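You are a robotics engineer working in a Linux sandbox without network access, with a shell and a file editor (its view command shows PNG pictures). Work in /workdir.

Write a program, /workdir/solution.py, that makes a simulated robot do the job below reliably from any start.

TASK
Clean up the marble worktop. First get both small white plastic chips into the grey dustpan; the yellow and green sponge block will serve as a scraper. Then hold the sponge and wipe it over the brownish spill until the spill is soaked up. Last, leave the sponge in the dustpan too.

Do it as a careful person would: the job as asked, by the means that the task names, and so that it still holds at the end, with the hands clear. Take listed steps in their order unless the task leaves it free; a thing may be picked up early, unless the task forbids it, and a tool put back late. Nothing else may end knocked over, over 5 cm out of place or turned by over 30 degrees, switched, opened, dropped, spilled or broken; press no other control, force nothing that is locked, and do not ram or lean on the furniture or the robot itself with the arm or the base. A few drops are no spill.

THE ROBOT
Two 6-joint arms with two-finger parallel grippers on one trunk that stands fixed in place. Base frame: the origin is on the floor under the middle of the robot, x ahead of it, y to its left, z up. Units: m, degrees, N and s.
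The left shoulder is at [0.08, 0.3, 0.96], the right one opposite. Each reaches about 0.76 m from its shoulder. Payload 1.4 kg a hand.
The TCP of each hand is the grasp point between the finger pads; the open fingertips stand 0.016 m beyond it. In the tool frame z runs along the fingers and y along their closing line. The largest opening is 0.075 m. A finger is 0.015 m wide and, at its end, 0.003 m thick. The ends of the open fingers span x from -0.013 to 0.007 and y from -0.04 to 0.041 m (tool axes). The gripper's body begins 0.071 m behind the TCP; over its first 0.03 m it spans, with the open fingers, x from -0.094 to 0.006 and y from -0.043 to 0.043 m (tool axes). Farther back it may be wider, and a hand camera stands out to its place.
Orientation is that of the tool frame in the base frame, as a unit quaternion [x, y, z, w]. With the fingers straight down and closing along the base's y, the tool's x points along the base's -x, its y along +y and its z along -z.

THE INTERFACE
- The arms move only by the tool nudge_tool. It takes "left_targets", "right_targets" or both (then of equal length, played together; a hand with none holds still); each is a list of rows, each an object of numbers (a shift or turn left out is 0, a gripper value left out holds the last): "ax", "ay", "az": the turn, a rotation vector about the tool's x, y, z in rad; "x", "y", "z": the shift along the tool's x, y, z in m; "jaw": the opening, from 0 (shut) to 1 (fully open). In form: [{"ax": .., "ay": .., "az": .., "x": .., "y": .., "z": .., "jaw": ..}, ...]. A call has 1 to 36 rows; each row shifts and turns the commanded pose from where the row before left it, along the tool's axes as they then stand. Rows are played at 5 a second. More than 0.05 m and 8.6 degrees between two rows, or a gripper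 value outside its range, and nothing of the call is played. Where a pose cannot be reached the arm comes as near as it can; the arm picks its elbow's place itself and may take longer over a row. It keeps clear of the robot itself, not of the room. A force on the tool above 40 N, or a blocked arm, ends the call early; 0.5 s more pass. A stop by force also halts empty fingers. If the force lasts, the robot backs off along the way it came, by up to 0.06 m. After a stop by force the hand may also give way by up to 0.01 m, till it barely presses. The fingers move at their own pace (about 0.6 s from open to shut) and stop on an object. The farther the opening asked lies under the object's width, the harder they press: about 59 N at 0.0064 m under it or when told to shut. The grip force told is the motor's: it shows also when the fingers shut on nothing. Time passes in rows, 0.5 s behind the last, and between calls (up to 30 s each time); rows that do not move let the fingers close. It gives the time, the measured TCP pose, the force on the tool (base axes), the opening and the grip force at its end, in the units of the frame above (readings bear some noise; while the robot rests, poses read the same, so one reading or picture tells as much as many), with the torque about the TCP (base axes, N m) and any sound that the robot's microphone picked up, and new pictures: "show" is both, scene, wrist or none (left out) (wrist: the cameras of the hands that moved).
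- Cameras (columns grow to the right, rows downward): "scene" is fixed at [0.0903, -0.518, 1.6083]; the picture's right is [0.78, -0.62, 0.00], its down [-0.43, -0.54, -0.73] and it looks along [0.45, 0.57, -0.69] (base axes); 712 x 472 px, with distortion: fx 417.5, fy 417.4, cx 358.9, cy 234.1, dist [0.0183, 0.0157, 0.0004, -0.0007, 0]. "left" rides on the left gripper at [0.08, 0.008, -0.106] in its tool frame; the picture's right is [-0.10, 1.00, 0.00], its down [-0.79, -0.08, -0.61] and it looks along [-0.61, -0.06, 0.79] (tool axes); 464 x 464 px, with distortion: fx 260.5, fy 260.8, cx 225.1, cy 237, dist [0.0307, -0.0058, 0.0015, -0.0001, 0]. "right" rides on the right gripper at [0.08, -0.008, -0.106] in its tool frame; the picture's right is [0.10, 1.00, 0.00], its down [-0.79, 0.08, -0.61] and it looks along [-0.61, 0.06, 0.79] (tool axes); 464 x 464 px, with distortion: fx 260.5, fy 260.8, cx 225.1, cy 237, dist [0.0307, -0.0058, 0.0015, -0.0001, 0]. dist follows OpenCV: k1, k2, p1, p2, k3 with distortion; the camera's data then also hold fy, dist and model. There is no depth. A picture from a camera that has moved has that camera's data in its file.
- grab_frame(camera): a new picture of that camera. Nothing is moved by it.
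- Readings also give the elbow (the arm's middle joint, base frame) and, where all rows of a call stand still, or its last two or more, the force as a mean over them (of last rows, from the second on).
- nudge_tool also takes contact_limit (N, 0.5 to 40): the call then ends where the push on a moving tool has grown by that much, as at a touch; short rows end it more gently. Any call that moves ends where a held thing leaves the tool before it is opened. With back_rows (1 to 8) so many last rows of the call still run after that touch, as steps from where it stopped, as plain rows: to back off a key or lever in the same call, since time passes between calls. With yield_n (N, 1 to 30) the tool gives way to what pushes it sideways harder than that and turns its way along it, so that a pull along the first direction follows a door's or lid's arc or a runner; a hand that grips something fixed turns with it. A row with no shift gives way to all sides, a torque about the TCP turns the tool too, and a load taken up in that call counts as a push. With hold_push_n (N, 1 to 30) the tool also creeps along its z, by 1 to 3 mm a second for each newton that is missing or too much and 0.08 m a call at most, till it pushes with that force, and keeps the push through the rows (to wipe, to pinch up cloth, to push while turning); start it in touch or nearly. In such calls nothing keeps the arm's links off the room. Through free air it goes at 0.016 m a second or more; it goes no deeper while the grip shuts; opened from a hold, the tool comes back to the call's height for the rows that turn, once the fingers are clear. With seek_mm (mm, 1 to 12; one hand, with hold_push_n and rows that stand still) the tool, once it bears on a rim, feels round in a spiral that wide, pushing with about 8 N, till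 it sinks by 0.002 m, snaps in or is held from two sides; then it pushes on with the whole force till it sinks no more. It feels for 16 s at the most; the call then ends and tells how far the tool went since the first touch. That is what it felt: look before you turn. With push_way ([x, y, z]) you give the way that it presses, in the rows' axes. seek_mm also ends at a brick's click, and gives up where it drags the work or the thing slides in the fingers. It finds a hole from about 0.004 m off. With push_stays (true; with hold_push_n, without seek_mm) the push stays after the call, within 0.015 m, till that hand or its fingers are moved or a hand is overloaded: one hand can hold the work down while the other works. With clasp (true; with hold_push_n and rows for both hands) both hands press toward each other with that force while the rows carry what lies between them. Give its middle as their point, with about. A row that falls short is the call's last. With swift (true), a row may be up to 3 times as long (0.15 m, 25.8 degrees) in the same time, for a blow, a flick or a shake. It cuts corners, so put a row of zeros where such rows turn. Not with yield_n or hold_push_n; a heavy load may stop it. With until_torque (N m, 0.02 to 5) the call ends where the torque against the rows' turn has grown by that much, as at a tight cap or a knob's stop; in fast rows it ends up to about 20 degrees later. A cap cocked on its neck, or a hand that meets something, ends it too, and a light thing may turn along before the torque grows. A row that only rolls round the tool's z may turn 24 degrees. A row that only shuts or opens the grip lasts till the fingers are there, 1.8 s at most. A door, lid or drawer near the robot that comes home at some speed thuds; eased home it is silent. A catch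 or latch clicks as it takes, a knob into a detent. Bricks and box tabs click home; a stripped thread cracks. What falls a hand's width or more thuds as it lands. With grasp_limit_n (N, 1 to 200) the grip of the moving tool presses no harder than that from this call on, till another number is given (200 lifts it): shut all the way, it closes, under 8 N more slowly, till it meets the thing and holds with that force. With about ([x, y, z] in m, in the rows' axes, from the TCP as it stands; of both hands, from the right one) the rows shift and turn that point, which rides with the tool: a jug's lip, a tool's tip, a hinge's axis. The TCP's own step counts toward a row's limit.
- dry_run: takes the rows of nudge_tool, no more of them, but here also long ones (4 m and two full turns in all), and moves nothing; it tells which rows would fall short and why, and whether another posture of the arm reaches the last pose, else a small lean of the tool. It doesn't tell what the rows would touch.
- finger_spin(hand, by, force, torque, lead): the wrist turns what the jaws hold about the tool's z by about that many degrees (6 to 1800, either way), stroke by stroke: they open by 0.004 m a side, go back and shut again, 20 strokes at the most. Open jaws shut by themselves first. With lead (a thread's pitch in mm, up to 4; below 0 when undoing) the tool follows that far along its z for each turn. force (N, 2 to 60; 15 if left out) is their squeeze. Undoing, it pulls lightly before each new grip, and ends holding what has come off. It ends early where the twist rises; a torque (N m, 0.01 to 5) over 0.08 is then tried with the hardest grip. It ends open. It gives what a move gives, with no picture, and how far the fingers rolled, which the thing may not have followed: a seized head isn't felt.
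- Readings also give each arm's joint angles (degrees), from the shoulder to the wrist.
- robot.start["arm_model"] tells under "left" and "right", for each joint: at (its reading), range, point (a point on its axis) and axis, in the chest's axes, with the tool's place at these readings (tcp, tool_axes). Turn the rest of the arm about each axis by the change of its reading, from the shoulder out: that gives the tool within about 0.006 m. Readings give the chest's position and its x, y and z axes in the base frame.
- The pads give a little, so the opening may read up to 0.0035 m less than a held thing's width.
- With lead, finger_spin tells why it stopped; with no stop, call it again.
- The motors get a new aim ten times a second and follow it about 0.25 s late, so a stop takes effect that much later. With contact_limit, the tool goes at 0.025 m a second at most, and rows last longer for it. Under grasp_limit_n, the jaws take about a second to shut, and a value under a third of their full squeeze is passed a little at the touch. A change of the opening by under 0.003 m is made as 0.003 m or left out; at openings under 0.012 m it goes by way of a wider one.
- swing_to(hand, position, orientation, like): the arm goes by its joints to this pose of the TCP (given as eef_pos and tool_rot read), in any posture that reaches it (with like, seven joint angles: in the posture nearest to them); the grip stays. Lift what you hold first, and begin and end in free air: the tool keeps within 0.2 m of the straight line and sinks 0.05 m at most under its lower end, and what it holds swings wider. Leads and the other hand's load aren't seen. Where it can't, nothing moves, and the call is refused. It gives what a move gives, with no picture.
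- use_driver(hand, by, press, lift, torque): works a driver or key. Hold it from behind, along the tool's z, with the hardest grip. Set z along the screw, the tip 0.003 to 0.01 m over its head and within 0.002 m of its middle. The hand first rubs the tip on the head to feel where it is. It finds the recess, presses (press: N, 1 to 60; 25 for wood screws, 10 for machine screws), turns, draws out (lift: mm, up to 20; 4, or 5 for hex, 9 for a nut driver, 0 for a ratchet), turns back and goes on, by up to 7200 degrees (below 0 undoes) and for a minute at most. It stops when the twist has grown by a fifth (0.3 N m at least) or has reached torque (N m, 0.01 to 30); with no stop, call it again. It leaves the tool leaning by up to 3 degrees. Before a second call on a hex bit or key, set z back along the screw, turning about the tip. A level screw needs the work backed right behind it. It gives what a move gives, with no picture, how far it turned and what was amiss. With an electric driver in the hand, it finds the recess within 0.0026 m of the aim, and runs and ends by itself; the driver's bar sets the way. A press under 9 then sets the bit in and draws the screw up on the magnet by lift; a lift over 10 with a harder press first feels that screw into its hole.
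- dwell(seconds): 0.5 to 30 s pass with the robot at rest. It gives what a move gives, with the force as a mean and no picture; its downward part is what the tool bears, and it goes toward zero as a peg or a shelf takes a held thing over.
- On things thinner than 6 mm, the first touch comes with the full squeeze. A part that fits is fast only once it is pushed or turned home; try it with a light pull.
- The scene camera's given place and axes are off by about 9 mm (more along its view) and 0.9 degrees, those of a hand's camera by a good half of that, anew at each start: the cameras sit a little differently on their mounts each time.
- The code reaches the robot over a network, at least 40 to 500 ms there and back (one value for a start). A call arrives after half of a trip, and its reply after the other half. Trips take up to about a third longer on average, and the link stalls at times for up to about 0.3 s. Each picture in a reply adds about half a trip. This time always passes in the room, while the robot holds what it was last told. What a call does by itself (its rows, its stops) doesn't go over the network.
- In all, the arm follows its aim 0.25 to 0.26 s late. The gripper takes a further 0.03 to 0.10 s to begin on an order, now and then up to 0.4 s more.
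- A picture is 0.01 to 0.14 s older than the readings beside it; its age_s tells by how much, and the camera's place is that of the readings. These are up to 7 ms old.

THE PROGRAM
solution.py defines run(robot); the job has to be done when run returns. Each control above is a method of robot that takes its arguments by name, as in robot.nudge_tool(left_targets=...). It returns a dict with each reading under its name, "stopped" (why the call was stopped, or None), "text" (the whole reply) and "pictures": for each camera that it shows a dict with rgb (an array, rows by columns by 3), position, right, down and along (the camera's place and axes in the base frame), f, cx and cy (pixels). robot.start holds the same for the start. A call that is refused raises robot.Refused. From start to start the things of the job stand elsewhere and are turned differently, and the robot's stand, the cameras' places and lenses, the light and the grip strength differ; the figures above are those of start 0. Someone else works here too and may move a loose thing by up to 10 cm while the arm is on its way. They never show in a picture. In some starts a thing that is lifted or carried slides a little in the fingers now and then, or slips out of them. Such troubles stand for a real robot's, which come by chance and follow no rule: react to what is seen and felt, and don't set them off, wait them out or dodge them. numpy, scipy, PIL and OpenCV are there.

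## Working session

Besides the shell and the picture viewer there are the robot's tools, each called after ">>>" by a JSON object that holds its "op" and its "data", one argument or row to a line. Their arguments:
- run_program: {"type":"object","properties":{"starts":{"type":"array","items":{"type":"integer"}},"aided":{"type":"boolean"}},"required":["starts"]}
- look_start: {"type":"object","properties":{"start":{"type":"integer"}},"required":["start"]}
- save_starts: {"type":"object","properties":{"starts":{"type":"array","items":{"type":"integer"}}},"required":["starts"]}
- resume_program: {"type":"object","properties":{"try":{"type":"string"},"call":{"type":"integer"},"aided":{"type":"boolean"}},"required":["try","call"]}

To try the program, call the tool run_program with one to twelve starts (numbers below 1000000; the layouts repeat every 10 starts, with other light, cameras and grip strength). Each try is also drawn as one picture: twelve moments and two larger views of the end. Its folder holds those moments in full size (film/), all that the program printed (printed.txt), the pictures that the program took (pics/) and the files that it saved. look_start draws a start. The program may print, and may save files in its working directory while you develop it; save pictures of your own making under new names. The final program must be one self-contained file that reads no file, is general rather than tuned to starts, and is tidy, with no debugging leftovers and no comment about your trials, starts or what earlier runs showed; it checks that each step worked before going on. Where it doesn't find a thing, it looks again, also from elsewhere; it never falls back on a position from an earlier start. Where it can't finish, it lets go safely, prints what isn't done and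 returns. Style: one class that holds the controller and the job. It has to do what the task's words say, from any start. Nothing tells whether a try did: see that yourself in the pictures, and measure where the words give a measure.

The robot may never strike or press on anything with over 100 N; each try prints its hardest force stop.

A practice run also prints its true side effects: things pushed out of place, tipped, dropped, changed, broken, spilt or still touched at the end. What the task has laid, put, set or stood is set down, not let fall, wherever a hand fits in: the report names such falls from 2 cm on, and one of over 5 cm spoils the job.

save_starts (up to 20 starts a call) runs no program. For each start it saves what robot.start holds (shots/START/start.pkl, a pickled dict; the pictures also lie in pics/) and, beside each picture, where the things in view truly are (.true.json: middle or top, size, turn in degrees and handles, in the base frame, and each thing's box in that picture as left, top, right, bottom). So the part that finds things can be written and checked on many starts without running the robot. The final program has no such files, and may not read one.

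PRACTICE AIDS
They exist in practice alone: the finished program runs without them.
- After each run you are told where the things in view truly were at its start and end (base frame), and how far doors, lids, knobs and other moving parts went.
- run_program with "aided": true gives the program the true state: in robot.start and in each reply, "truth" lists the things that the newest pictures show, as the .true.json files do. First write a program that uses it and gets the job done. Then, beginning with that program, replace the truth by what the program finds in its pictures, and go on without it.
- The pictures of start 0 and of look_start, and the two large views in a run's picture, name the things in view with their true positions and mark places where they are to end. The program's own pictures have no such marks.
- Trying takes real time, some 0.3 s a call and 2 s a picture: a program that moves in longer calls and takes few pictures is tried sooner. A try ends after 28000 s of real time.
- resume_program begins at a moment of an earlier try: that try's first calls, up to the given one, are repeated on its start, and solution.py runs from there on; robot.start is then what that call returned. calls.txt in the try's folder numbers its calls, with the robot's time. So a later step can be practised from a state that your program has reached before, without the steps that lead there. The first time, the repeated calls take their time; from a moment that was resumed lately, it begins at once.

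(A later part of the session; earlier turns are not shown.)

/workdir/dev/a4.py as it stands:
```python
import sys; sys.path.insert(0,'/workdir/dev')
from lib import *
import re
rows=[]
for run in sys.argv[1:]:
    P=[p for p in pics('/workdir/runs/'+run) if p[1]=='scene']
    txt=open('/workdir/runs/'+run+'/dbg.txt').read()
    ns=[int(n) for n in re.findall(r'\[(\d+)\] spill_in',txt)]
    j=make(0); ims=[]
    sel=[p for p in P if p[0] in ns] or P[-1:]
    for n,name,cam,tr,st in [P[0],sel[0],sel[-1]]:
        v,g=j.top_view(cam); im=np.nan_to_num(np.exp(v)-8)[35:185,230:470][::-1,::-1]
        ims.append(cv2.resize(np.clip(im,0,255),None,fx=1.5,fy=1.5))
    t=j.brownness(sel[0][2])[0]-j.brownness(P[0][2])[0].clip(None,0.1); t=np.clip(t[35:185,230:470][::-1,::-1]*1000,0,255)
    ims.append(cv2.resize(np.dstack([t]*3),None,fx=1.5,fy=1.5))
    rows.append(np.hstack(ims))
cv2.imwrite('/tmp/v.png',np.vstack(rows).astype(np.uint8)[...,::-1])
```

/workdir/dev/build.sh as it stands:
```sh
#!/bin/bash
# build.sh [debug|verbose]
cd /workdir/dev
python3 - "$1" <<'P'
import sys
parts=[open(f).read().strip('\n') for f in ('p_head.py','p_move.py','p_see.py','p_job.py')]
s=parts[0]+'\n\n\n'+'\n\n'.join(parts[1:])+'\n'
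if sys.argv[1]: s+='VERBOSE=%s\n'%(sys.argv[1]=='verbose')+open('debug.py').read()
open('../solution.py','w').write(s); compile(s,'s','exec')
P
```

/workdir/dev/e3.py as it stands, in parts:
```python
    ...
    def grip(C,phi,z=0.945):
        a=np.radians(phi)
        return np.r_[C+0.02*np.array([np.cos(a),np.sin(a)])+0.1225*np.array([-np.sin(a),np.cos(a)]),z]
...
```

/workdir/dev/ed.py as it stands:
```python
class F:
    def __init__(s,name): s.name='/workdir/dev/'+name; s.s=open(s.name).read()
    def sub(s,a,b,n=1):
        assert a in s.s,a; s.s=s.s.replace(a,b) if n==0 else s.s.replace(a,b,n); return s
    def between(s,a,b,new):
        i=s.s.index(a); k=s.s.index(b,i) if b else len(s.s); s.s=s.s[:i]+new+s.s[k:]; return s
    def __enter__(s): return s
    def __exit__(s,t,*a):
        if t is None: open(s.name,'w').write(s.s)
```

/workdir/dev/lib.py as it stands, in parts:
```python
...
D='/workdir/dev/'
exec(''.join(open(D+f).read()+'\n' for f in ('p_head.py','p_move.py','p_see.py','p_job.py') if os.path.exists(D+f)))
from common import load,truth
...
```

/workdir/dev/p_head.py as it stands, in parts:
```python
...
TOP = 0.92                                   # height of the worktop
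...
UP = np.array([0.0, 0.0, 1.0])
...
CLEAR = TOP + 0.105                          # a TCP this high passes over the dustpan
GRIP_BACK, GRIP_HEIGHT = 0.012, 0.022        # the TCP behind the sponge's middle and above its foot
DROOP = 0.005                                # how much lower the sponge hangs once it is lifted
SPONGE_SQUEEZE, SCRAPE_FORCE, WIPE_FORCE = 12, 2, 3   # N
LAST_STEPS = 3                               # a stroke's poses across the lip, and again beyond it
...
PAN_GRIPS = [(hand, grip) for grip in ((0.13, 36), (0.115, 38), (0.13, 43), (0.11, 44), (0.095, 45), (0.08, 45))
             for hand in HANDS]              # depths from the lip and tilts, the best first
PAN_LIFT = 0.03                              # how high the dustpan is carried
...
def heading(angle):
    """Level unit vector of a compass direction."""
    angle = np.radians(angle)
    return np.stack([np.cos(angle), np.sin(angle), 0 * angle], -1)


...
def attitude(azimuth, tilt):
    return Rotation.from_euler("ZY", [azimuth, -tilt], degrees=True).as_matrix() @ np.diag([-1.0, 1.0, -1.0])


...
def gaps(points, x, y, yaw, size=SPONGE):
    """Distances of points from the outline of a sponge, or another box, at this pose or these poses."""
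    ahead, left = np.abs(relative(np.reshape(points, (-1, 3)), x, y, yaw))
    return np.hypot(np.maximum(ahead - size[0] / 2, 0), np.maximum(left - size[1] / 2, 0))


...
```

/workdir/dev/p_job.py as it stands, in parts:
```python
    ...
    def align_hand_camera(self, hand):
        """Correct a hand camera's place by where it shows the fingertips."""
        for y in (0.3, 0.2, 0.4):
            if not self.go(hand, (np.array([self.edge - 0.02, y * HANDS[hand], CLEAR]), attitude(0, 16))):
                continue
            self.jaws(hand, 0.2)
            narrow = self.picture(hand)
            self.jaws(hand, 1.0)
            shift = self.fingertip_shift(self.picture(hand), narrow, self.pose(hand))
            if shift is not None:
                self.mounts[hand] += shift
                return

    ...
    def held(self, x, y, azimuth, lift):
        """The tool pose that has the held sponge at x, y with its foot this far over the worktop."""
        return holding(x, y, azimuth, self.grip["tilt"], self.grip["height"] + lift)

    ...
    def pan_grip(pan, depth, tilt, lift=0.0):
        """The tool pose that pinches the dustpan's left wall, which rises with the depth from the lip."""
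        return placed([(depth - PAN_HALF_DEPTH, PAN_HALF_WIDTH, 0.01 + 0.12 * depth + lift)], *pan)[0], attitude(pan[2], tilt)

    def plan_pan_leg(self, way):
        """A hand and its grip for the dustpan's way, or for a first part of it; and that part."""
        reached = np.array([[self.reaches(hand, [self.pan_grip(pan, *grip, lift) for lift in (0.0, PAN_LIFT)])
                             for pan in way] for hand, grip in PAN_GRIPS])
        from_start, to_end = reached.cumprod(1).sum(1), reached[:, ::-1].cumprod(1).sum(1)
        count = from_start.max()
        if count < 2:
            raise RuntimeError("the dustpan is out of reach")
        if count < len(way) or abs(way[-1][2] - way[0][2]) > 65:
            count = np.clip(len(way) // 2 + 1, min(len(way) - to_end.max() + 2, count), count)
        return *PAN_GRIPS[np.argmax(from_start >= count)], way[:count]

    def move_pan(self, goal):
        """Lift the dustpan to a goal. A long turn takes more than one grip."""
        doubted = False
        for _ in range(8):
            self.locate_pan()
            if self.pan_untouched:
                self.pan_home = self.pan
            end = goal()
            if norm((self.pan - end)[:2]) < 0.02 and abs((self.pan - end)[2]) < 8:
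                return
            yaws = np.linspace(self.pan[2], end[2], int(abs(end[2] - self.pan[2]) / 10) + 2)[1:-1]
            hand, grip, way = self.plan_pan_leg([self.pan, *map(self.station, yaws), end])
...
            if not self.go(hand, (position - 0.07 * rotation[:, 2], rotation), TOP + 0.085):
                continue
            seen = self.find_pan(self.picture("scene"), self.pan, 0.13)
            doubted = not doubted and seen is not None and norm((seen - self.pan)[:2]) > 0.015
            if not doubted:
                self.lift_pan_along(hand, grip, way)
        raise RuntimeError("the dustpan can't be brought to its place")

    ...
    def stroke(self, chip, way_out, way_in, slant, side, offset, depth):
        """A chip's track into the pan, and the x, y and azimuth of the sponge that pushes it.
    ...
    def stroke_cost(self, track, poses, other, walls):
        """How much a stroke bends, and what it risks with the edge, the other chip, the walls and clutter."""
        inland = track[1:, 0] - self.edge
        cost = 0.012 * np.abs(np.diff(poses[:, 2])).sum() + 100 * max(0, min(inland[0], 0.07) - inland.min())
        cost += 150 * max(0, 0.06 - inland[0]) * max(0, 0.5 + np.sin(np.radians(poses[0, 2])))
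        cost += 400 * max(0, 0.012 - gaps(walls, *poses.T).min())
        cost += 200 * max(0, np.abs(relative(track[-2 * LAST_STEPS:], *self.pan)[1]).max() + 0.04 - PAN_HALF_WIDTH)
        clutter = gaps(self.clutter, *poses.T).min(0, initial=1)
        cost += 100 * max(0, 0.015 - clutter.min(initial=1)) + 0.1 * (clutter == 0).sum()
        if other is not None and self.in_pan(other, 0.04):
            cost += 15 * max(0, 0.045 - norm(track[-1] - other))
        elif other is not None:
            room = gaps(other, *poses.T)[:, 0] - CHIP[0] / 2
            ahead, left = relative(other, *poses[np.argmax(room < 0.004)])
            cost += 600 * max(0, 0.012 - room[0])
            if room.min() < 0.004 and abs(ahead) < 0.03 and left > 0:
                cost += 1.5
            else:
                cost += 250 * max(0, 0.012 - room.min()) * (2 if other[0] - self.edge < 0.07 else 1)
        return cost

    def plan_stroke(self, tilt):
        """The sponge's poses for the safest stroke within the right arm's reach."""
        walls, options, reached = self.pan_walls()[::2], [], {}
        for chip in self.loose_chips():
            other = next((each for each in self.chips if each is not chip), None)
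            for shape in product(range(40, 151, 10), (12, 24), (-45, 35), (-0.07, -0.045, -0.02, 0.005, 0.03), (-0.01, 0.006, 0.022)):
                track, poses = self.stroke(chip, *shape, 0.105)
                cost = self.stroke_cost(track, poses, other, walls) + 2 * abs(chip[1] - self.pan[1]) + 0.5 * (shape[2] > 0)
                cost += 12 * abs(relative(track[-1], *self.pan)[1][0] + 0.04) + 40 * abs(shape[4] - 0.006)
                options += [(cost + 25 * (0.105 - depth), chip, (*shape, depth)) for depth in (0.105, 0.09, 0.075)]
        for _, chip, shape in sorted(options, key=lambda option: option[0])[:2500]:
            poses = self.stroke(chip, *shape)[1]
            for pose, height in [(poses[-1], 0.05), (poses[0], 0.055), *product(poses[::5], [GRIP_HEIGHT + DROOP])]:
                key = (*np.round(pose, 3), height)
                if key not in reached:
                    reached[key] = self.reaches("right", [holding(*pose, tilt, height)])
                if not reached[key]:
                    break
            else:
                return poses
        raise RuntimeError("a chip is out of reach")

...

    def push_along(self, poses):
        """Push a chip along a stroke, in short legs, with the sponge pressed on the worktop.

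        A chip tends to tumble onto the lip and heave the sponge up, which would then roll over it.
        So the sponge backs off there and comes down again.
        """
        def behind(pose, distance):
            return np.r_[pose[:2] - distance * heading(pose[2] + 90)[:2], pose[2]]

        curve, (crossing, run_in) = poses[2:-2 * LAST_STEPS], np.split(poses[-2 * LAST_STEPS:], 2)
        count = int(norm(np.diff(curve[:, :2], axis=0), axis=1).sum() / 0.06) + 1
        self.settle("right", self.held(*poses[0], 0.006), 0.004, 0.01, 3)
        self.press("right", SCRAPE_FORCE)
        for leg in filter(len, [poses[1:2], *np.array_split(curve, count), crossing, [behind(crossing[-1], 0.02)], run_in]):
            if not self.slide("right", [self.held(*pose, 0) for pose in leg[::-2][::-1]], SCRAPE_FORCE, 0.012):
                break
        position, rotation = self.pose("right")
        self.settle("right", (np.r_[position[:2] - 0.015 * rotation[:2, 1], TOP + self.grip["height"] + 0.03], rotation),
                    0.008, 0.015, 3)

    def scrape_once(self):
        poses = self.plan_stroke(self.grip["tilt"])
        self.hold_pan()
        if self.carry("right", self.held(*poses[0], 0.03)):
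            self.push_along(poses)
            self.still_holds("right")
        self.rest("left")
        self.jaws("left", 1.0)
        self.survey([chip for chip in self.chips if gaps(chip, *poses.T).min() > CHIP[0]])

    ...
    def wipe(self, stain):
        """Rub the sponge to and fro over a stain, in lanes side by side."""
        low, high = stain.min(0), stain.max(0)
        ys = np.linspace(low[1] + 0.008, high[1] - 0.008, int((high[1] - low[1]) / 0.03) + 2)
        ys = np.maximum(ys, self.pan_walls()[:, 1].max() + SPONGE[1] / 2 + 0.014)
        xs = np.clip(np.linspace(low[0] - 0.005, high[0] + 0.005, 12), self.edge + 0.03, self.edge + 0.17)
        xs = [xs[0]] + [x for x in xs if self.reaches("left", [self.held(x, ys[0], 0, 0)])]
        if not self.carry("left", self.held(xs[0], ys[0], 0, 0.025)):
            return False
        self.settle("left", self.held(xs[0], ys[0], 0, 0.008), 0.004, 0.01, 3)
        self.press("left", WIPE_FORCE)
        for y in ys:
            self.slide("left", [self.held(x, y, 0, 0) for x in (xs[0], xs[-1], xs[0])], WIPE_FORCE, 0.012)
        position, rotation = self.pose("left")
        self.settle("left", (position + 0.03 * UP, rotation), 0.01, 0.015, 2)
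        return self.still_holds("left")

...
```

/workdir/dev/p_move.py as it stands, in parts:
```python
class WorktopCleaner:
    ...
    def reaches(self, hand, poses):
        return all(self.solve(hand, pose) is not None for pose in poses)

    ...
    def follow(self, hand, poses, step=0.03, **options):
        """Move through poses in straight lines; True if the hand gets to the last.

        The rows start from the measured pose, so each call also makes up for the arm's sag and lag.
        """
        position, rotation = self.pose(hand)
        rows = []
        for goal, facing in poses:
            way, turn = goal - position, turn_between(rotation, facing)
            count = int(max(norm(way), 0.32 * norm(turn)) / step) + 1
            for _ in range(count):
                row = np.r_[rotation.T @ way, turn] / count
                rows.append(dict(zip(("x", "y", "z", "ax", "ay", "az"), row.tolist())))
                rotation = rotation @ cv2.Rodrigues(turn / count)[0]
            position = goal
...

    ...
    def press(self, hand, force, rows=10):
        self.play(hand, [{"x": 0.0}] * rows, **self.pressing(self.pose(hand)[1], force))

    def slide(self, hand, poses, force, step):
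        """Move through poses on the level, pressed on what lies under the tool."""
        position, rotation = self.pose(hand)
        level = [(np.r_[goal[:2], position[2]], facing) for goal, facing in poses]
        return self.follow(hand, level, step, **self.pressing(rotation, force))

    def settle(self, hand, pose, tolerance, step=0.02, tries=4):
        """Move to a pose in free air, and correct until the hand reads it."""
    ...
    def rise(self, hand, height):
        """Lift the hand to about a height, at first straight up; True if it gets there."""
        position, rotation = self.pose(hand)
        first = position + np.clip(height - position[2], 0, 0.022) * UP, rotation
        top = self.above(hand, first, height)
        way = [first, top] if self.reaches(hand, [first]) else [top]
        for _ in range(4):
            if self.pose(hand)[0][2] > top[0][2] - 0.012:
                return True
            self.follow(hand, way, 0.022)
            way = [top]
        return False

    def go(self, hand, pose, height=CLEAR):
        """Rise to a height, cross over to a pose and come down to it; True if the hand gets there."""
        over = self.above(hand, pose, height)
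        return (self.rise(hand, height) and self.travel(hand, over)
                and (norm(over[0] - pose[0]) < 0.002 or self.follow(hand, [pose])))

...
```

```bash
cd /workdir/dev && grep -h "l press" ../runs/013_start*/dbg.txt | sed -E 's/  +/ /g' | cut -c1-70; python3 - <<'P'
from ed import F
with F('p_move.py') as f:
    f.sub('''            self.follow(hand, way, 0.022)
            way = [top]
        return False''','''            self.follow(hand, way, 0.022)
            way = [top]
        return self.pose(hand)[0][2] > min(top[0][2] - 0.012, TOP + 0.07)''')
with F('p_head.py') as f:
    f.sub("GRIP_BACK, GRIP_HEIGHT = 0.012, 0.022","GRIP_BACK, GRIP_HEIGHT = 0.012, 0.024")
with F('p_job.py') as f:
    f.sub('''            position, rotation = self.pose(hand)
            self.follow(hand, [(np.r_[position[:2], TOP + 0.08], rotation)], 0.045)
''','''            self.follow(hand, [(np.r_[self.pose(hand)[0][:2], TOP + 0.08], attitude(0, 16))], 0.045)
''')
    f.between("    def plan_pan_leg(","        from_start, to_end",'''    def over_pan(self, hand, pan, grip):
        """A pose from which the open hand comes down over the wall, or None if there is none in reach."""
        for back, lift in ((0.045, 0.055), (0.02, 0.055), (0, 0.05), (0.045, 0.042)):
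            position, rotation = self.pan_grip(pan, *grip, lift)
            pose = position - back * heading(pan[2]), rotation
            if self.reaches(hand, [pose]):
                return pose
        return None

    def plan_pan_leg(self, way):
        """A hand and its grip for the dustpan's way, or for a first part of it; and that part."""
        reached = np.array([[self.reaches(hand, [self.pan_grip(pan, *grip, lift) for lift in (PAN_LIFT, 0.0)])
                             and self.over_pan(hand, pan, grip) is not None for pan in way] for hand, grip in PAN_GRIPS])
''')
    f.sub('''            position, rotation = self.pan_grip(self.pan, *grip)
            if not self.go(hand, (position - 0.07 * rotation[:, 2], rotation), TOP + 0.085):
''','''            if not self.go(hand, self.over_pan(hand, self.pan, grip), TOP + 0.09):
''')
    f.sub('''        position, rotation = self.pose(hand)
        self.follow(hand, [(position - 0.07 * rotation[:, 2] + 0.01 * UP, rotation)], 0.02)
''','''        position, rotation = self.pose(hand)
        self.settle(hand, (np.r_[position[:2] - 0.03 * rotation[:2, 2], TOP + 0.075], rotation), 0.012, tries=2)
''')
    f.between("    def push_along(","    def scrape_once(",'''    def push_along(self, poses):
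        """Push a chip along a stroke, in short legs. The sponge is pressed down, or it would roll over the chip."""
        curve, (crossing, run_in) = poses[2:-2 * LAST_STEPS], np.split(poses[-2 * LAST_STEPS:], 2)
        count = int(norm(np.diff(curve[:, :2], axis=0), axis=1).sum() / 0.06) + 1
        self.settle("right", self.held(*poses[0], 0.005), 0.004, 0.01, 3)
        while len(curve) > count and self.pose("right")[0][0] + GRIP_BACK < self.edge - 0.005:
            self.follow("right", [self.held(*curve[0], 0.001)], 0.01)
            curve = curve[1:]
        self.press("right", SCRAPE_FORCE)
        for leg in filter(len, [*np.array_split(curve, count), crossing, run_in]):
            self.slide("right", [self.held(*pose, 0) for pose in leg[::-2][::-1]], SCRAPE_FORCE, 0.012)
            if self.state["stopped"] or norm(self.pose("right")[0][:2] - self.held(*leg[-1], 0)[0][:2]) > 0.035:
                break
        position, rotation = self.pose("right")
        self.follow("right", [(position - 0.02 * rotation[:, 1] + 0.035 * UP, rotation)], 0.015)
        self.rise("right", TOP + self.grip["height"] + 0.04)

''')
    f.sub('''        track, poses = self.stroke(chip, *shape, 0.105)''','''        track, poses = self.stroke(chip, *shape, 0.12)''')
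    f.sub("25 * (0.105 - depth), chip, (*shape, depth)) for depth in (0.105, 0.09, 0.075)]","25 * (0.12 - depth), chip, (*shape, depth)) for depth in (0.12, 0.105, 0.09)]")
    f.sub("        cost += 400 * max(0, 0.012 - gaps(walls","        cost += 40 * max(0, self.edge - poses[0, 0])\n        cost += 400 * max(0, 0.012 - gaps(walls")
    f.sub('''        position, rotation = self.pose("left")
        self.settle("left", (position + 0.03 * UP, rotation), 0.01, 0.015, 2)
''','''        self.rise("left", TOP + self.grip["height"] + 0.035)
''')
P
sed -i 's/^    continue/    j.pan=turned/' t9.py; (python3 t9.py 0 1 4 > /tmp/o1.txt 2>&1 & python3 t9.py 2 9 6 > /tmp/o2.txt 2>&1; wait; cat /tmp/o1.txt /tmp/o2.txt) | sed -E 's/  +/ /g'; rm -f /tmp/v.png; python3 a4.py 013_start6 013_start7
```

```text
 [169] l press [0.531 0.114 0.933] F [3.3, -3.0, 5.4] w 0.0076
 [194] l press [0.532 0.115 0.933] F [5.1, -1.6, 5.9] w 0.0067
 [231] l press [0.535 0.115 0.934] F [3.7, -2.0, 5.6] w 0.0076
 [411] l press [0.512 0.156 0.94 ] F [2.6, -1.1, 4.0] w 0.0391
 [427] l press [0.519 0.171 0.939] F [2.6, 0.2, 5.5] w 0.0391
 [170] l press [0.542 0.107 0.937] F [3.4, -2.5, 4.1] w 0.0083
 [210] l press [0.545 0.105 0.937] F [4.4, -1.2, 5.1] w 0.0064
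 [357] l press [0.518 0.17 0.944] F [0.4, 0.2, 3.6] w 0.0346
 [373] l press [0.52 0.168 0.944] F [3.6, -1.9, 4.5] w 0.0346
 [156] l press [0.527 0.058 0.931] F [5.7, -3.1, 6.9] w 0.0066
 [191] l press [0.528 0.06 0.931] F [5.2, -2.9, 5.4] w 0.0079
0 turned [ 0.538 0.09 88. ] hand [ 0.492 -0.07 -15. ] 0.0s [36, 42, 45] final [36, 42, 30, 45]
 leg left (0.13, 36) [ 0.5 0.1 49.333] 0.9s
 leg right (0.11, 44) [ 0.538 0.09 88. ] 0.5s
 leg right (0.11, 44) [ 0.501 0.082 39.667] 1.0s
 leg left (0.13, 36) [0.566 0.031 1. ] 0.5s
 [ 0.651 -0.372 20. ] [ 0.549 -0.108 22.089] [ 0.574 -0.049 22. ] [ 0.533 0.052 22. ] 1.0s
 [ 0.651 -0.204 20. ] [ 0.592 -0.109 13.827] [ 0.526 -0.046 10. ] [ 0.509 0.055 10. ] 0.9s
1 turned [ 0.569 -0.004 76. ] hand [ 0.522 -0.115 -30. ] 1.0s [45] final (45,)
 leg left (0.095, 45) [ 0.552 -0.02 38.5 ] 0.8s
 leg right (0.115, 38) [ 0.569 -0.004 76. ] 0.7s
 leg right (0.115, 38) [ 0.559 -0.054 29.125] 0.9s
 leg left (0.095, 45) [ 0.616 -0.069 1. ] 0.3s
 [ 0.528 -0.445 -10. ] [ 0.545 -0.197 -1.423] [ 0.597 -0.148 -2. ] [ 0.601 -0.046 -2. ] 0.7s
 [ 0.639 -0.359 20. ] [ 0.564 -0.207 12.334] [ 0.599 -0.153 10. ] [ 0.58 -0.046 10. ] 0.4s
4 turned [ 0.538 0.04 88. ] hand [ 0.482 -0.11 -15. ] 0.0s [42, 45] final [36, 42, 45]
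 [ 0.636 -0.215 40. ] [ 0.558 -0.153 14.126] [ 0.595 -0.095 10. ] [ 0.578 0.006 10. ] 0.8s
 [ 0.44 -0.285 -30. ] [ 0.503 -0.152 8.366] [ 0.546 -0.093 10. ] [ 0.528 0.008 10. ] 0.4s
2 turned [ 0.538 0.04 88. ] hand [ 0.482 -0.11 -15. ] 0.0s [42, 45] final [36, 42, 45]
 leg left (0.13, 36) [ 0.5 0.05 49.333] 0.8s
 leg right (0.13, 36) [ 0.538 0.04 88. ] 0.5s
 leg right (0.115, 38) [ 0.501 0.032 39.667] 0.9s
 leg left (0.13, 36) [ 0.566 -0.019 1. ] 0.4s
 [ 0.554 -0.234 -20. ] [ 0.558 -0.153 15.078] [ 0.595 -0.095 10. ] [ 0.578 0.006 10. ] 0.8s
 [ 0.637 -0.363 20. ] [ 0.563 -0.152 21.684] [ 0.588 -0.093 22. ] [ 0.547 0.008 22. ] 0.4s
9 turned [ 0.538 -0.01 88. ] hand [ 0.472 -0.13 -15. ] 0.0s [45] final [42, 45]
 leg left (0.115, 38) [ 0.501 -0.018 39.667] 0.8s
 leg right (0.13, 36) [ 0.538 -0.01 88. ] 0.5s
 leg right (0.13, 36) [ 0.508 -0.052 30. ] 0.8s
 leg left (0.115, 38) [ 0.566 -0.069 1. ] 0.3s
 [ 0.648 -0.338 20. ] [ 0.558 -0.203 14.097] [ 0.595 -0.145 10. ] [ 0.578 -0.044 10. ] 0.8s
 [ 0.638 -0.275 40. ] [ 0.565 -0.202 23.919] [ 0.588 -0.143 22. ] [ 0.547 -0.042 22. ] 0.4s
6 turned [ 0.538 0.04 88. ] hand [ 0.482 -0.11 -15. ] 0.0s [42, 45] final [36, 42, 45]
 [ 0.664 -0.355 10. ] [ 0.557 -0.153 13.978] [ 0.595 -0.095 10. ] [ 0.578 0.006 10. ] 0.9s
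 [ 0.423 -0.301 -30. ] [ 0.503 -0.152 7.374] [ 0.546 -0.093 10. ] [ 0.528 0.008 10. ] 0.4s
```

View /tmp/v.png

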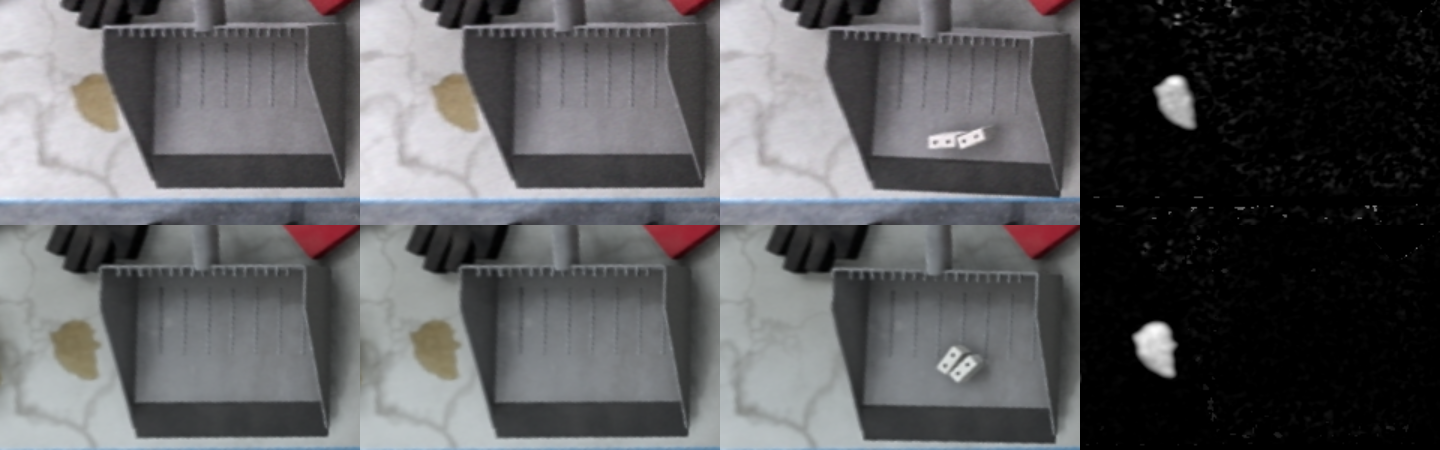

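```bash
cd /workdir/dev && ./build.sh debug && wc -l ../solution.py p_*.py && cat p_head.py p_move.py
```

```text
  1290 ../solution.py
   165 p_head.py
   678 p_job.py
   168 p_move.py
   207 p_see.py
  2508 total
"""Clean the worktop: scrape both chips into the dustpan, wipe up the spill, stow the sponge.

The dustpan opens toward the worktop's edge, so the hands first turn it to face the chips.
The sponge goes to the right hand by way of the worktop, and that hand scrapes the chips in.
The dustpan is put back; then the left hand wipes up the spill and lays the sponge in the pan.

Lengths are in metres and angles in degrees, in the base frame. A tool attitude is an azimuth
(the compass direction that the fingers point to) and a tilt (forward from straight down).
"""
from itertools import product

import cv2
import numpy as np
from numpy.linalg import norm
from scipy.optimize import least_squares
from scipy.spatial.transform import Rotation

TOP = 0.92                                   # height of the worktop
SPONGE = np.array([0.092, 0.063, 0.031])     # length, width, height
PAD = 0.008                                  # thickness of the sponge's green layer
CHIP = np.array([0.034, 0.016, 0.016])
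PAN_HALF_DEPTH, PAN_HALF_WIDTH = 0.11, 0.122
PAN = 2 * np.array([PAN_HALF_DEPTH, PAN_HALF_WIDTH])
PAN_LIP, PAN_FLOOR, PAN_WALL, PAN_HANDLE = 0.041, 0.004, 0.046, 0.233
MAP_X, MAP_Y, CELL = (0.34, 0.90), (-0.60, 0.66), 0.002   # the top view's extent and cell size
UP = np.array([0.0, 0.0, 1.0])

HANDS = {"left": 1, "right": -1}             # with the sign of each one's side
JOINTS = [0, 1, 3, 4, 5, 6]                  # the readings of the six joints that move
JOINT_MARGINS = np.array([2, 2, 31, 7, 2, 2])  # kept from the joints' ends; most at the stretched elbow
ARM_RADIUS = 0.055
CAMERA = np.array([0.08, 0.0, -0.106])       # a hand camera and the open fingertips, in tool axes
FINGERTIPS = np.array([[0.004, -0.039, 0.0155], [0.004, 0.039, 0.0155]])

CLEAR = TOP + 0.105                          # a TCP this high passes over the dustpan
GRIP_BACK, GRIP_HEIGHT = 0.012, 0.024        # the TCP behind the sponge's middle and above its foot
DROOP = 0.005                                # how much lower the sponge hangs once it is lifted
SPONGE_SQUEEZE, SCRAPE_FORCE, WIPE_FORCE = 12, 2, 3   # N
LAST_STEPS = 3                               # a stroke's poses across the lip, and again beyond it
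SPONGE_TILTS = (36, 42, 30, 22, 12, 45)      # of a hand that holds the sponge, the best first
FAR_TILTS = (42, 45)                         # these reach the farthest; any more and the camera would scrape
PAN_GRIPS = [(hand, grip) for grip in ((0.13, 36), (0.115, 38), (0.13, 43), (0.11, 44), (0.095, 45), (0.08, 45))
             for hand in HANDS]              # depths from the lip and tilts, the best first
PAN_LIFT = 0.03                              # how high the dustpan is carried
PAN_ROOM = 0.222                             # how far from the edge the turned dustpan may reach


def heading(angle):
    """Level unit vector of a compass direction."""
    angle = np.radians(angle)
    return np.stack([np.cos(angle), np.sin(angle), 0 * angle], -1)


def bearing(vector):
    return np.degrees(np.arctan2(vector[..., 1], vector[..., 0]))


def nearest_turn(angle, to, period=180):
    """The equivalent of an angle that lies nearest to another."""
    return (angle - to + period / 2) % period - period / 2 + to


def attitude(azimuth, tilt):
    return Rotation.from_euler("ZY", [azimuth, -tilt], degrees=True).as_matrix() @ np.diag([-1.0, 1.0, -1.0])


def turn_between(start, end, axes=np.eye(3)):
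    """The rotation vector from one attitude to another, in the first one's axes unless these are given."""
    return axes @ Rotation.from_matrix(start.T @ end).as_rotvec()


def placed(points, x, y, yaw):
    """Points of a thing's own frame in the base frame, for one pose or arrays of poses."""
    x, y, yaw = (np.asarray(v, float)[..., None] for v in (x, y, np.radians(yaw)))
    a, b, h = np.asarray(points, float).T
    return np.stack(np.broadcast_arrays(x + a * np.cos(yaw) - b * np.sin(yaw),
                                        y + a * np.sin(yaw) + b * np.cos(yaw), TOP + h), -1)


def relative(points, x, y, yaw):
    """The reverse of placed, on the level: how far points lie ahead of a pose and to its left."""
    x, y, yaw = (np.asarray(v, float)[..., None] for v in (x, y, np.radians(yaw)))
    dx, dy = np.asarray(points)[..., 0] - x, np.asarray(points)[..., 1] - y
    return dx * np.cos(yaw) + dy * np.sin(yaw), dy * np.cos(yaw) - dx * np.sin(yaw)


def gaps(points, x, y, yaw, size=SPONGE):
    """Distances of points from the outline of a sponge, or another box, at this pose or these poses."""
    ahead, left = np.abs(relative(np.reshape(points, (-1, 3)), x, y, yaw))
    return np.hypot(np.maximum(ahead - size[0] / 2, 0), np.maximum(left - size[1] / 2, 0))


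def holding(x, y, azimuth, tilt, height):
    """The tool pose that holds the sponge's middle at x, y, with the TCP at a height over the worktop."""
    return placed([(-GRIP_BACK, 0, height)], x, y, azimuth)[0], attitude(azimuth, tilt)


def rounded_box(length, width, low, high, radius=0.006):
    """Outline points of an upright box with rounded corners."""
    ring = [np.sign(heading(q + 45)) * [length / 2 - radius, width / 2 - radius, 0] + radius * heading(q + a)
            for q in (0, 90, 180, 270) for a in (0, 30, 60, 90)]
    return np.vstack([np.array(ring) + h * UP for h in (low, high)])


def project(cam, points):
    rel = np.asarray(points, float) - cam["position"]
    depth = np.maximum(rel @ cam["along"], 1e-3)
    x, y = rel @ cam["right"] / depth, rel @ cam["down"] / depth
    k1, k2, p1, p2, k3 = cam["dist"]
    r2 = np.minimum(x * x + y * y, 3.0)
    gain = 1 + r2 * (k1 + r2 * (k2 + r2 * k3))
    u = x * gain + 2 * p1 * x * y + p2 * (r2 + 2 * x * x)
    v = y * gain + p1 * (r2 + 2 * y * y) + 2 * p2 * x * y
    return np.stack([cam["f"] * u + cam["cx"], cam["fy"] * v + cam["cy"]], -1)


def cast(cam, pixels, z):
    """Where the rays through these pixels meet a level plane."""
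    matrix = np.array([[cam["f"], 0, cam["cx"]], [0, cam["fy"], cam["cy"]], [0, 0, 1]])
    flat = cv2.undistortPoints(np.asarray(pixels, float).reshape(-1, 1, 2), matrix, np.asarray(cam["dist"]))[:, 0]
    rays = flat[:, :1] * cam["right"] + flat[:, 1:] * cam["down"] + cam["along"]
    return cam["position"] + rays * (z - cam["position"][2]) / np.minimum(rays[:, 2:], -1e-3)


def sample(image, pixels):
    """Image values at fractional pixels of any array shape; NaN outside the image."""
    pixels = np.asarray(pixels, np.float32)
    flat = pixels.reshape(-1, 2)
    rows = np.resize(flat, (len(flat) // 1024 + 1, 1024, 2))
    values = cv2.remap(image, rows, None, cv2.INTER_LINEAR, borderValue=(np.nan,) * 4)
    return values.reshape(-1, *image.shape[2:])[:len(flat)].reshape(pixels.shape[:-1] + image.shape[2:])


def moved_camera(cam, shift, turn, pivot):
    """The camera after a turn (rotation vector, rad) about a point, and a shift."""
    rot = Rotation.from_rotvec(turn).as_matrix()
    axes = {name: rot @ cam[name] for name in ("right", "down", "along")}
    return {**cam, **axes, "position": pivot + rot @ (cam["position"] - pivot) + shift}


def log_colours(cam):
    return np.log(cam["rgb"].astype(np.float32) + 8)


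def fine_detail(rgb):
    """How much brighter than its surroundings each pixel is."""
    grey = cv2.GaussianBlur(cv2.cvtColor(np.ascontiguousarray(rgb), cv2.COLOR_RGB2GRAY), (0, 0), 0.8)
    return np.log((grey + 8.0) / (cv2.medianBlur(grey, 31) + 8.0))


def blobs(mask, least):
    """Masks of the connected patches with at least so many pixels, the largest first."""
    count, labels, stats, _ = cv2.connectedComponentsWithStats(mask.astype(np.uint8))
    order = sorted(range(1, count), key=lambda i: -stats[i, cv2.CC_STAT_AREA])
    return [labels == i for i in order if stats[i, cv2.CC_STAT_AREA] >= least]


def morph(mask, operation, size):
    disc = cv2.getStructuringElement(cv2.MORPH_ELLIPSE, (size, size))
    return cv2.morphologyEx(mask.astype(np.uint8), operation, disc) > 0


def around(mask, speck, width):
    """The surroundings of a mask, without its specks."""
    return morph(morph(mask, cv2.MORPH_OPEN, speck), cv2.MORPH_DILATE, width)
class WorktopCleaner:
    def __init__(self, robot):
        self.robot = robot
        self.state = dict(robot.start)
        self.mounts = {hand: np.zeros(3) for hand in HANDS}   # hand cameras' offsets, in tool axes
        self.leans = {hand: np.zeros(3) for hand in HANDS}    # hands' true attitudes less their readings
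        self.sinks = {hand: 0.007 for hand in HANDS}          # how far the hands lie below their readings
        self.sightings = []                 # scene pixels of places that a hand has measured
        self.scene_error = np.zeros(6)      # shift and turn that put the scene camera right
        self.edge = None                    # x of the worktop's front edge
        self.pan = self.pan_home = None     # x, y and yaw
        self.pan_untouched = True
        self.chips, self.clutter, self.spill = [], [], None
        self.before = {}                    # scene pictures from before the dustpan and the chips were moved
        self.sponge = None                  # where it was last seen or left
        self.grip = None                    # how the sponge is held
        self.undone = ["scrape the chips into the dustpan and put it back", "wipe up the spill",
                       "leave the sponge in the dustpan"]

    # ------------------------------------------------------------------ arms

    def pose(self, hand):
        position = self.state[f"{hand}_eef_pos"] - self.sinks[hand] * UP
        return position, Rotation.from_quat(self.state[f"{hand}_tool_rot"]).as_matrix()

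    def joints(self, hand):
        return np.radians(self.state[f"{hand}_joint angles"])[JOINTS]

    def chain(self, hand, joints):
        """The tool's pose at these joint angles, with each joint's axis and a point on it."""
        model = self.robot.start["arm_model"][hand]
        turn, shift = np.array(self.state["chest axes"], float).T, self.state["chest position"] - self.sinks[hand] * UP
        axes, points = [], []
        for i, angle in zip(JOINTS, joints):
            axis, point = np.array(model["axis"][i]), np.array(model["point"][i])
            axes.append(turn @ axis)
            points.append(turn @ point + shift)
            turn = turn @ cv2.Rodrigues(axis * (angle - np.radians(model["at"][i])))[0]
            shift = points[-1] - turn @ point
        return (turn @ model["tcp"] + shift, turn @ np.array(model["tool_axes"]).T), np.array(axes), np.array(points)

    def solve(self, hand, pose):
        """Joint angles for a pose, or None if it is not well within reach."""
        model = self.robot.start["arm_model"][hand]
        low, high = np.radians(np.array(model["range"])[JOINTS].T + [JOINT_MARGINS, -JOINT_MARGINS])
        joints = np.radians(model["at"])[JOINTS]
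        for _ in range(40):
            (position, rotation), axes, points = self.chain(hand, joints)
            miss = np.r_[pose[0] - position, 0.3 * turn_between(rotation, pose[1], rotation)]
            if norm(miss) < 5e-4:
                return joints
            jacobian = np.vstack([np.cross(axes, position - points).T, 0.3 * axes.T])
            step = jacobian.T @ np.linalg.solve(jacobian @ jacobian.T + 1e-4 * np.eye(6), miss)
            joints = np.clip(joints + step * min(1, 0.4 / np.abs(step).max()), low, high)
        return None

    def reaches(self, hand, poses):
        return all(self.solve(hand, pose) is not None for pose in poses)

    def hidden(self, cam, places, postures=None):
        """Which places the arms hide from a camera, as they stand or at the given joint angles."""
        balls = []
        for hand, joints in (postures or {hand: self.joints(hand) for hand in HANDS}).items():
            (position, rotation), _, points = self.chain(hand, joints)
            spine = [*points[1:], position - 0.04 * rotation[:, 2], position + rotation @ CAMERA]
            balls += [np.linspace(a, b, 7) for a, b in zip(spine, spine[1:])]
        balls = np.vstack(balls) - cam["position"]
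        rays = np.asarray(places) - cam["position"]
        along = (rays / norm(rays, axis=-1, keepdims=True)) @ balls.T
        return ((balls ** 2).sum(1) - along ** 2 < ARM_RADIUS ** 2).any(-1)

    def play(self, hand, rows, **options):
        """Run rows; False if something stopped them."""
        for first in range(0, len(rows), 36):
            self.state.update(self.robot.nudge_tool(**{f"{hand}_targets": rows[first:first + 36]}, **options))
            if self.state["stopped"]:
                return False
        return True

    def jaws(self, hand, opening, squeeze=200):
        """Open or shut the fingers; gives the width that they come to."""
        self.play(hand, [{"jaw": opening}, {"x": 0.0}], grasp_limit_n=squeeze)
        return self.state[f"{hand}_width"]

    def follow(self, hand, poses, step=0.03, **options):
        """Move through poses in straight lines; True if the hand gets to the last.

        The rows start from the measured pose, so each call also makes up for the arm's sag and lag.
        """
        position, rotation = self.pose(hand)
        rows = []
        for goal, facing in poses:
            way, turn = goal - position, turn_between(rotation, facing)
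            count = int(max(norm(way), 0.32 * norm(turn)) / step) + 1
            for _ in range(count):
                row = np.r_[rotation.T @ way, turn] / count
                rows.append(dict(zip(("x", "y", "z", "ax", "ay", "az"), row.tolist())))
                rotation = rotation @ cv2.Rodrigues(turn / count)[0]
            position = goal
        return self.play(hand, rows, **options) and norm(self.pose(hand)[0] - position) < 0.025

    @staticmethod
    def pressing(rotation, force):
        """The options that keep a tool pressed straight down, during a call and after it."""
        return {"hold_push_n": force, "push_way": (rotation.T @ -UP).tolist(), "push_stays": True}

    def press(self, hand, force, rows=10):
        self.play(hand, [{"x": 0.0}] * rows, **self.pressing(self.pose(hand)[1], force))

    def slide(self, hand, poses, force, step):
        """Move through poses on the level, pressed on what lies under the tool."""
        position, rotation = self.pose(hand)
        level = [(np.r_[goal[:2], position[2]], facing) for goal, facing in poses]
        return self.follow(hand, level, step, **self.pressing(rotation, force))

    def settle(self, hand, pose, tolerance, step=0.02, tries=4):
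        """Move to a pose in free air, and correct until the hand reads it."""
        for _ in range(tries):
            if not self.follow(hand, [pose], step):
                return False
            if np.abs(self.pose(hand)[0] - pose[0]).max() < tolerance:
                break
        return True

    def travel(self, hand, pose):
        """Swing to a pose by the joints, which keeps them in range, without sinking on the way."""
        start, end = self.joints(hand), self.solve(hand, pose)
        if end is None:
            return False
        floor = [-np.inf, -np.inf, min(self.pose(hand)[0][2], pose[0][2])]
        count = int(np.degrees(np.abs(end - start)).max() / 7) + 1
        way = [self.chain(hand, joints)[0] for joints in np.linspace(start, end, count + 1)[1:-1]]
        return self.follow(hand, [(np.maximum(position, floor), rotation) for position, rotation in way] + [pose], 0.045)

    def above(self, hand, pose, height):
        """A pose at about this height over the given one, drawn back as far as the reach needs."""
        back = heading(bearing(self.chain(hand, self.joints(hand))[2][0] - pose[0]))
        for lower, inward in (*product((0, 0.015, 0.03), (0, 0.015, 0.03)), (0.03, 0.06)):
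            lifted = np.r_[pose[0][:2], max(height - lower, pose[0][2])] + inward * back, pose[1]
            if self.reaches(hand, [lifted]):
                return lifted
        return pose

    def rise(self, hand, height):
        """Lift the hand to about a height, at first straight up; True if it gets there."""
        position, rotation = self.pose(hand)
        first = position + np.clip(height - position[2], 0, 0.022) * UP, rotation
        top = self.above(hand, first, height)
        way = [first, top] if self.reaches(hand, [first]) else [top]
        for _ in range(4):
            if self.pose(hand)[0][2] > top[0][2] - 0.012:
                return True
            self.follow(hand, way, 0.022)
            way = [top]
        return self.pose(hand)[0][2] > min(top[0][2] - 0.012, TOP + 0.07)

    def go(self, hand, pose, height=CLEAR):
        """Rise to a height, cross over to a pose and come down to it; True if the hand gets there."""
        over = self.above(hand, pose, height)
        return (self.rise(hand, height) and self.travel(hand, over)
                and (norm(over[0] - pose[0]) < 0.002 or self.follow(hand, [pose])))

    def rest(self, hand):
        """Take an empty hand aside, out of the other's way and of the scene camera's view."""
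        way = 65 * HANDS[hand]
        pose = np.array([0.06, 0.3 * HANDS[hand], CLEAR]) + 0.25 * heading(way), attitude(way, 20)
        if norm(self.pose(hand)[0] - pose[0]) > 0.03 and not any(self.go(hand, pose) for _ in range(3)):
            raise RuntimeError(f"the {hand} arm is blocked")
```

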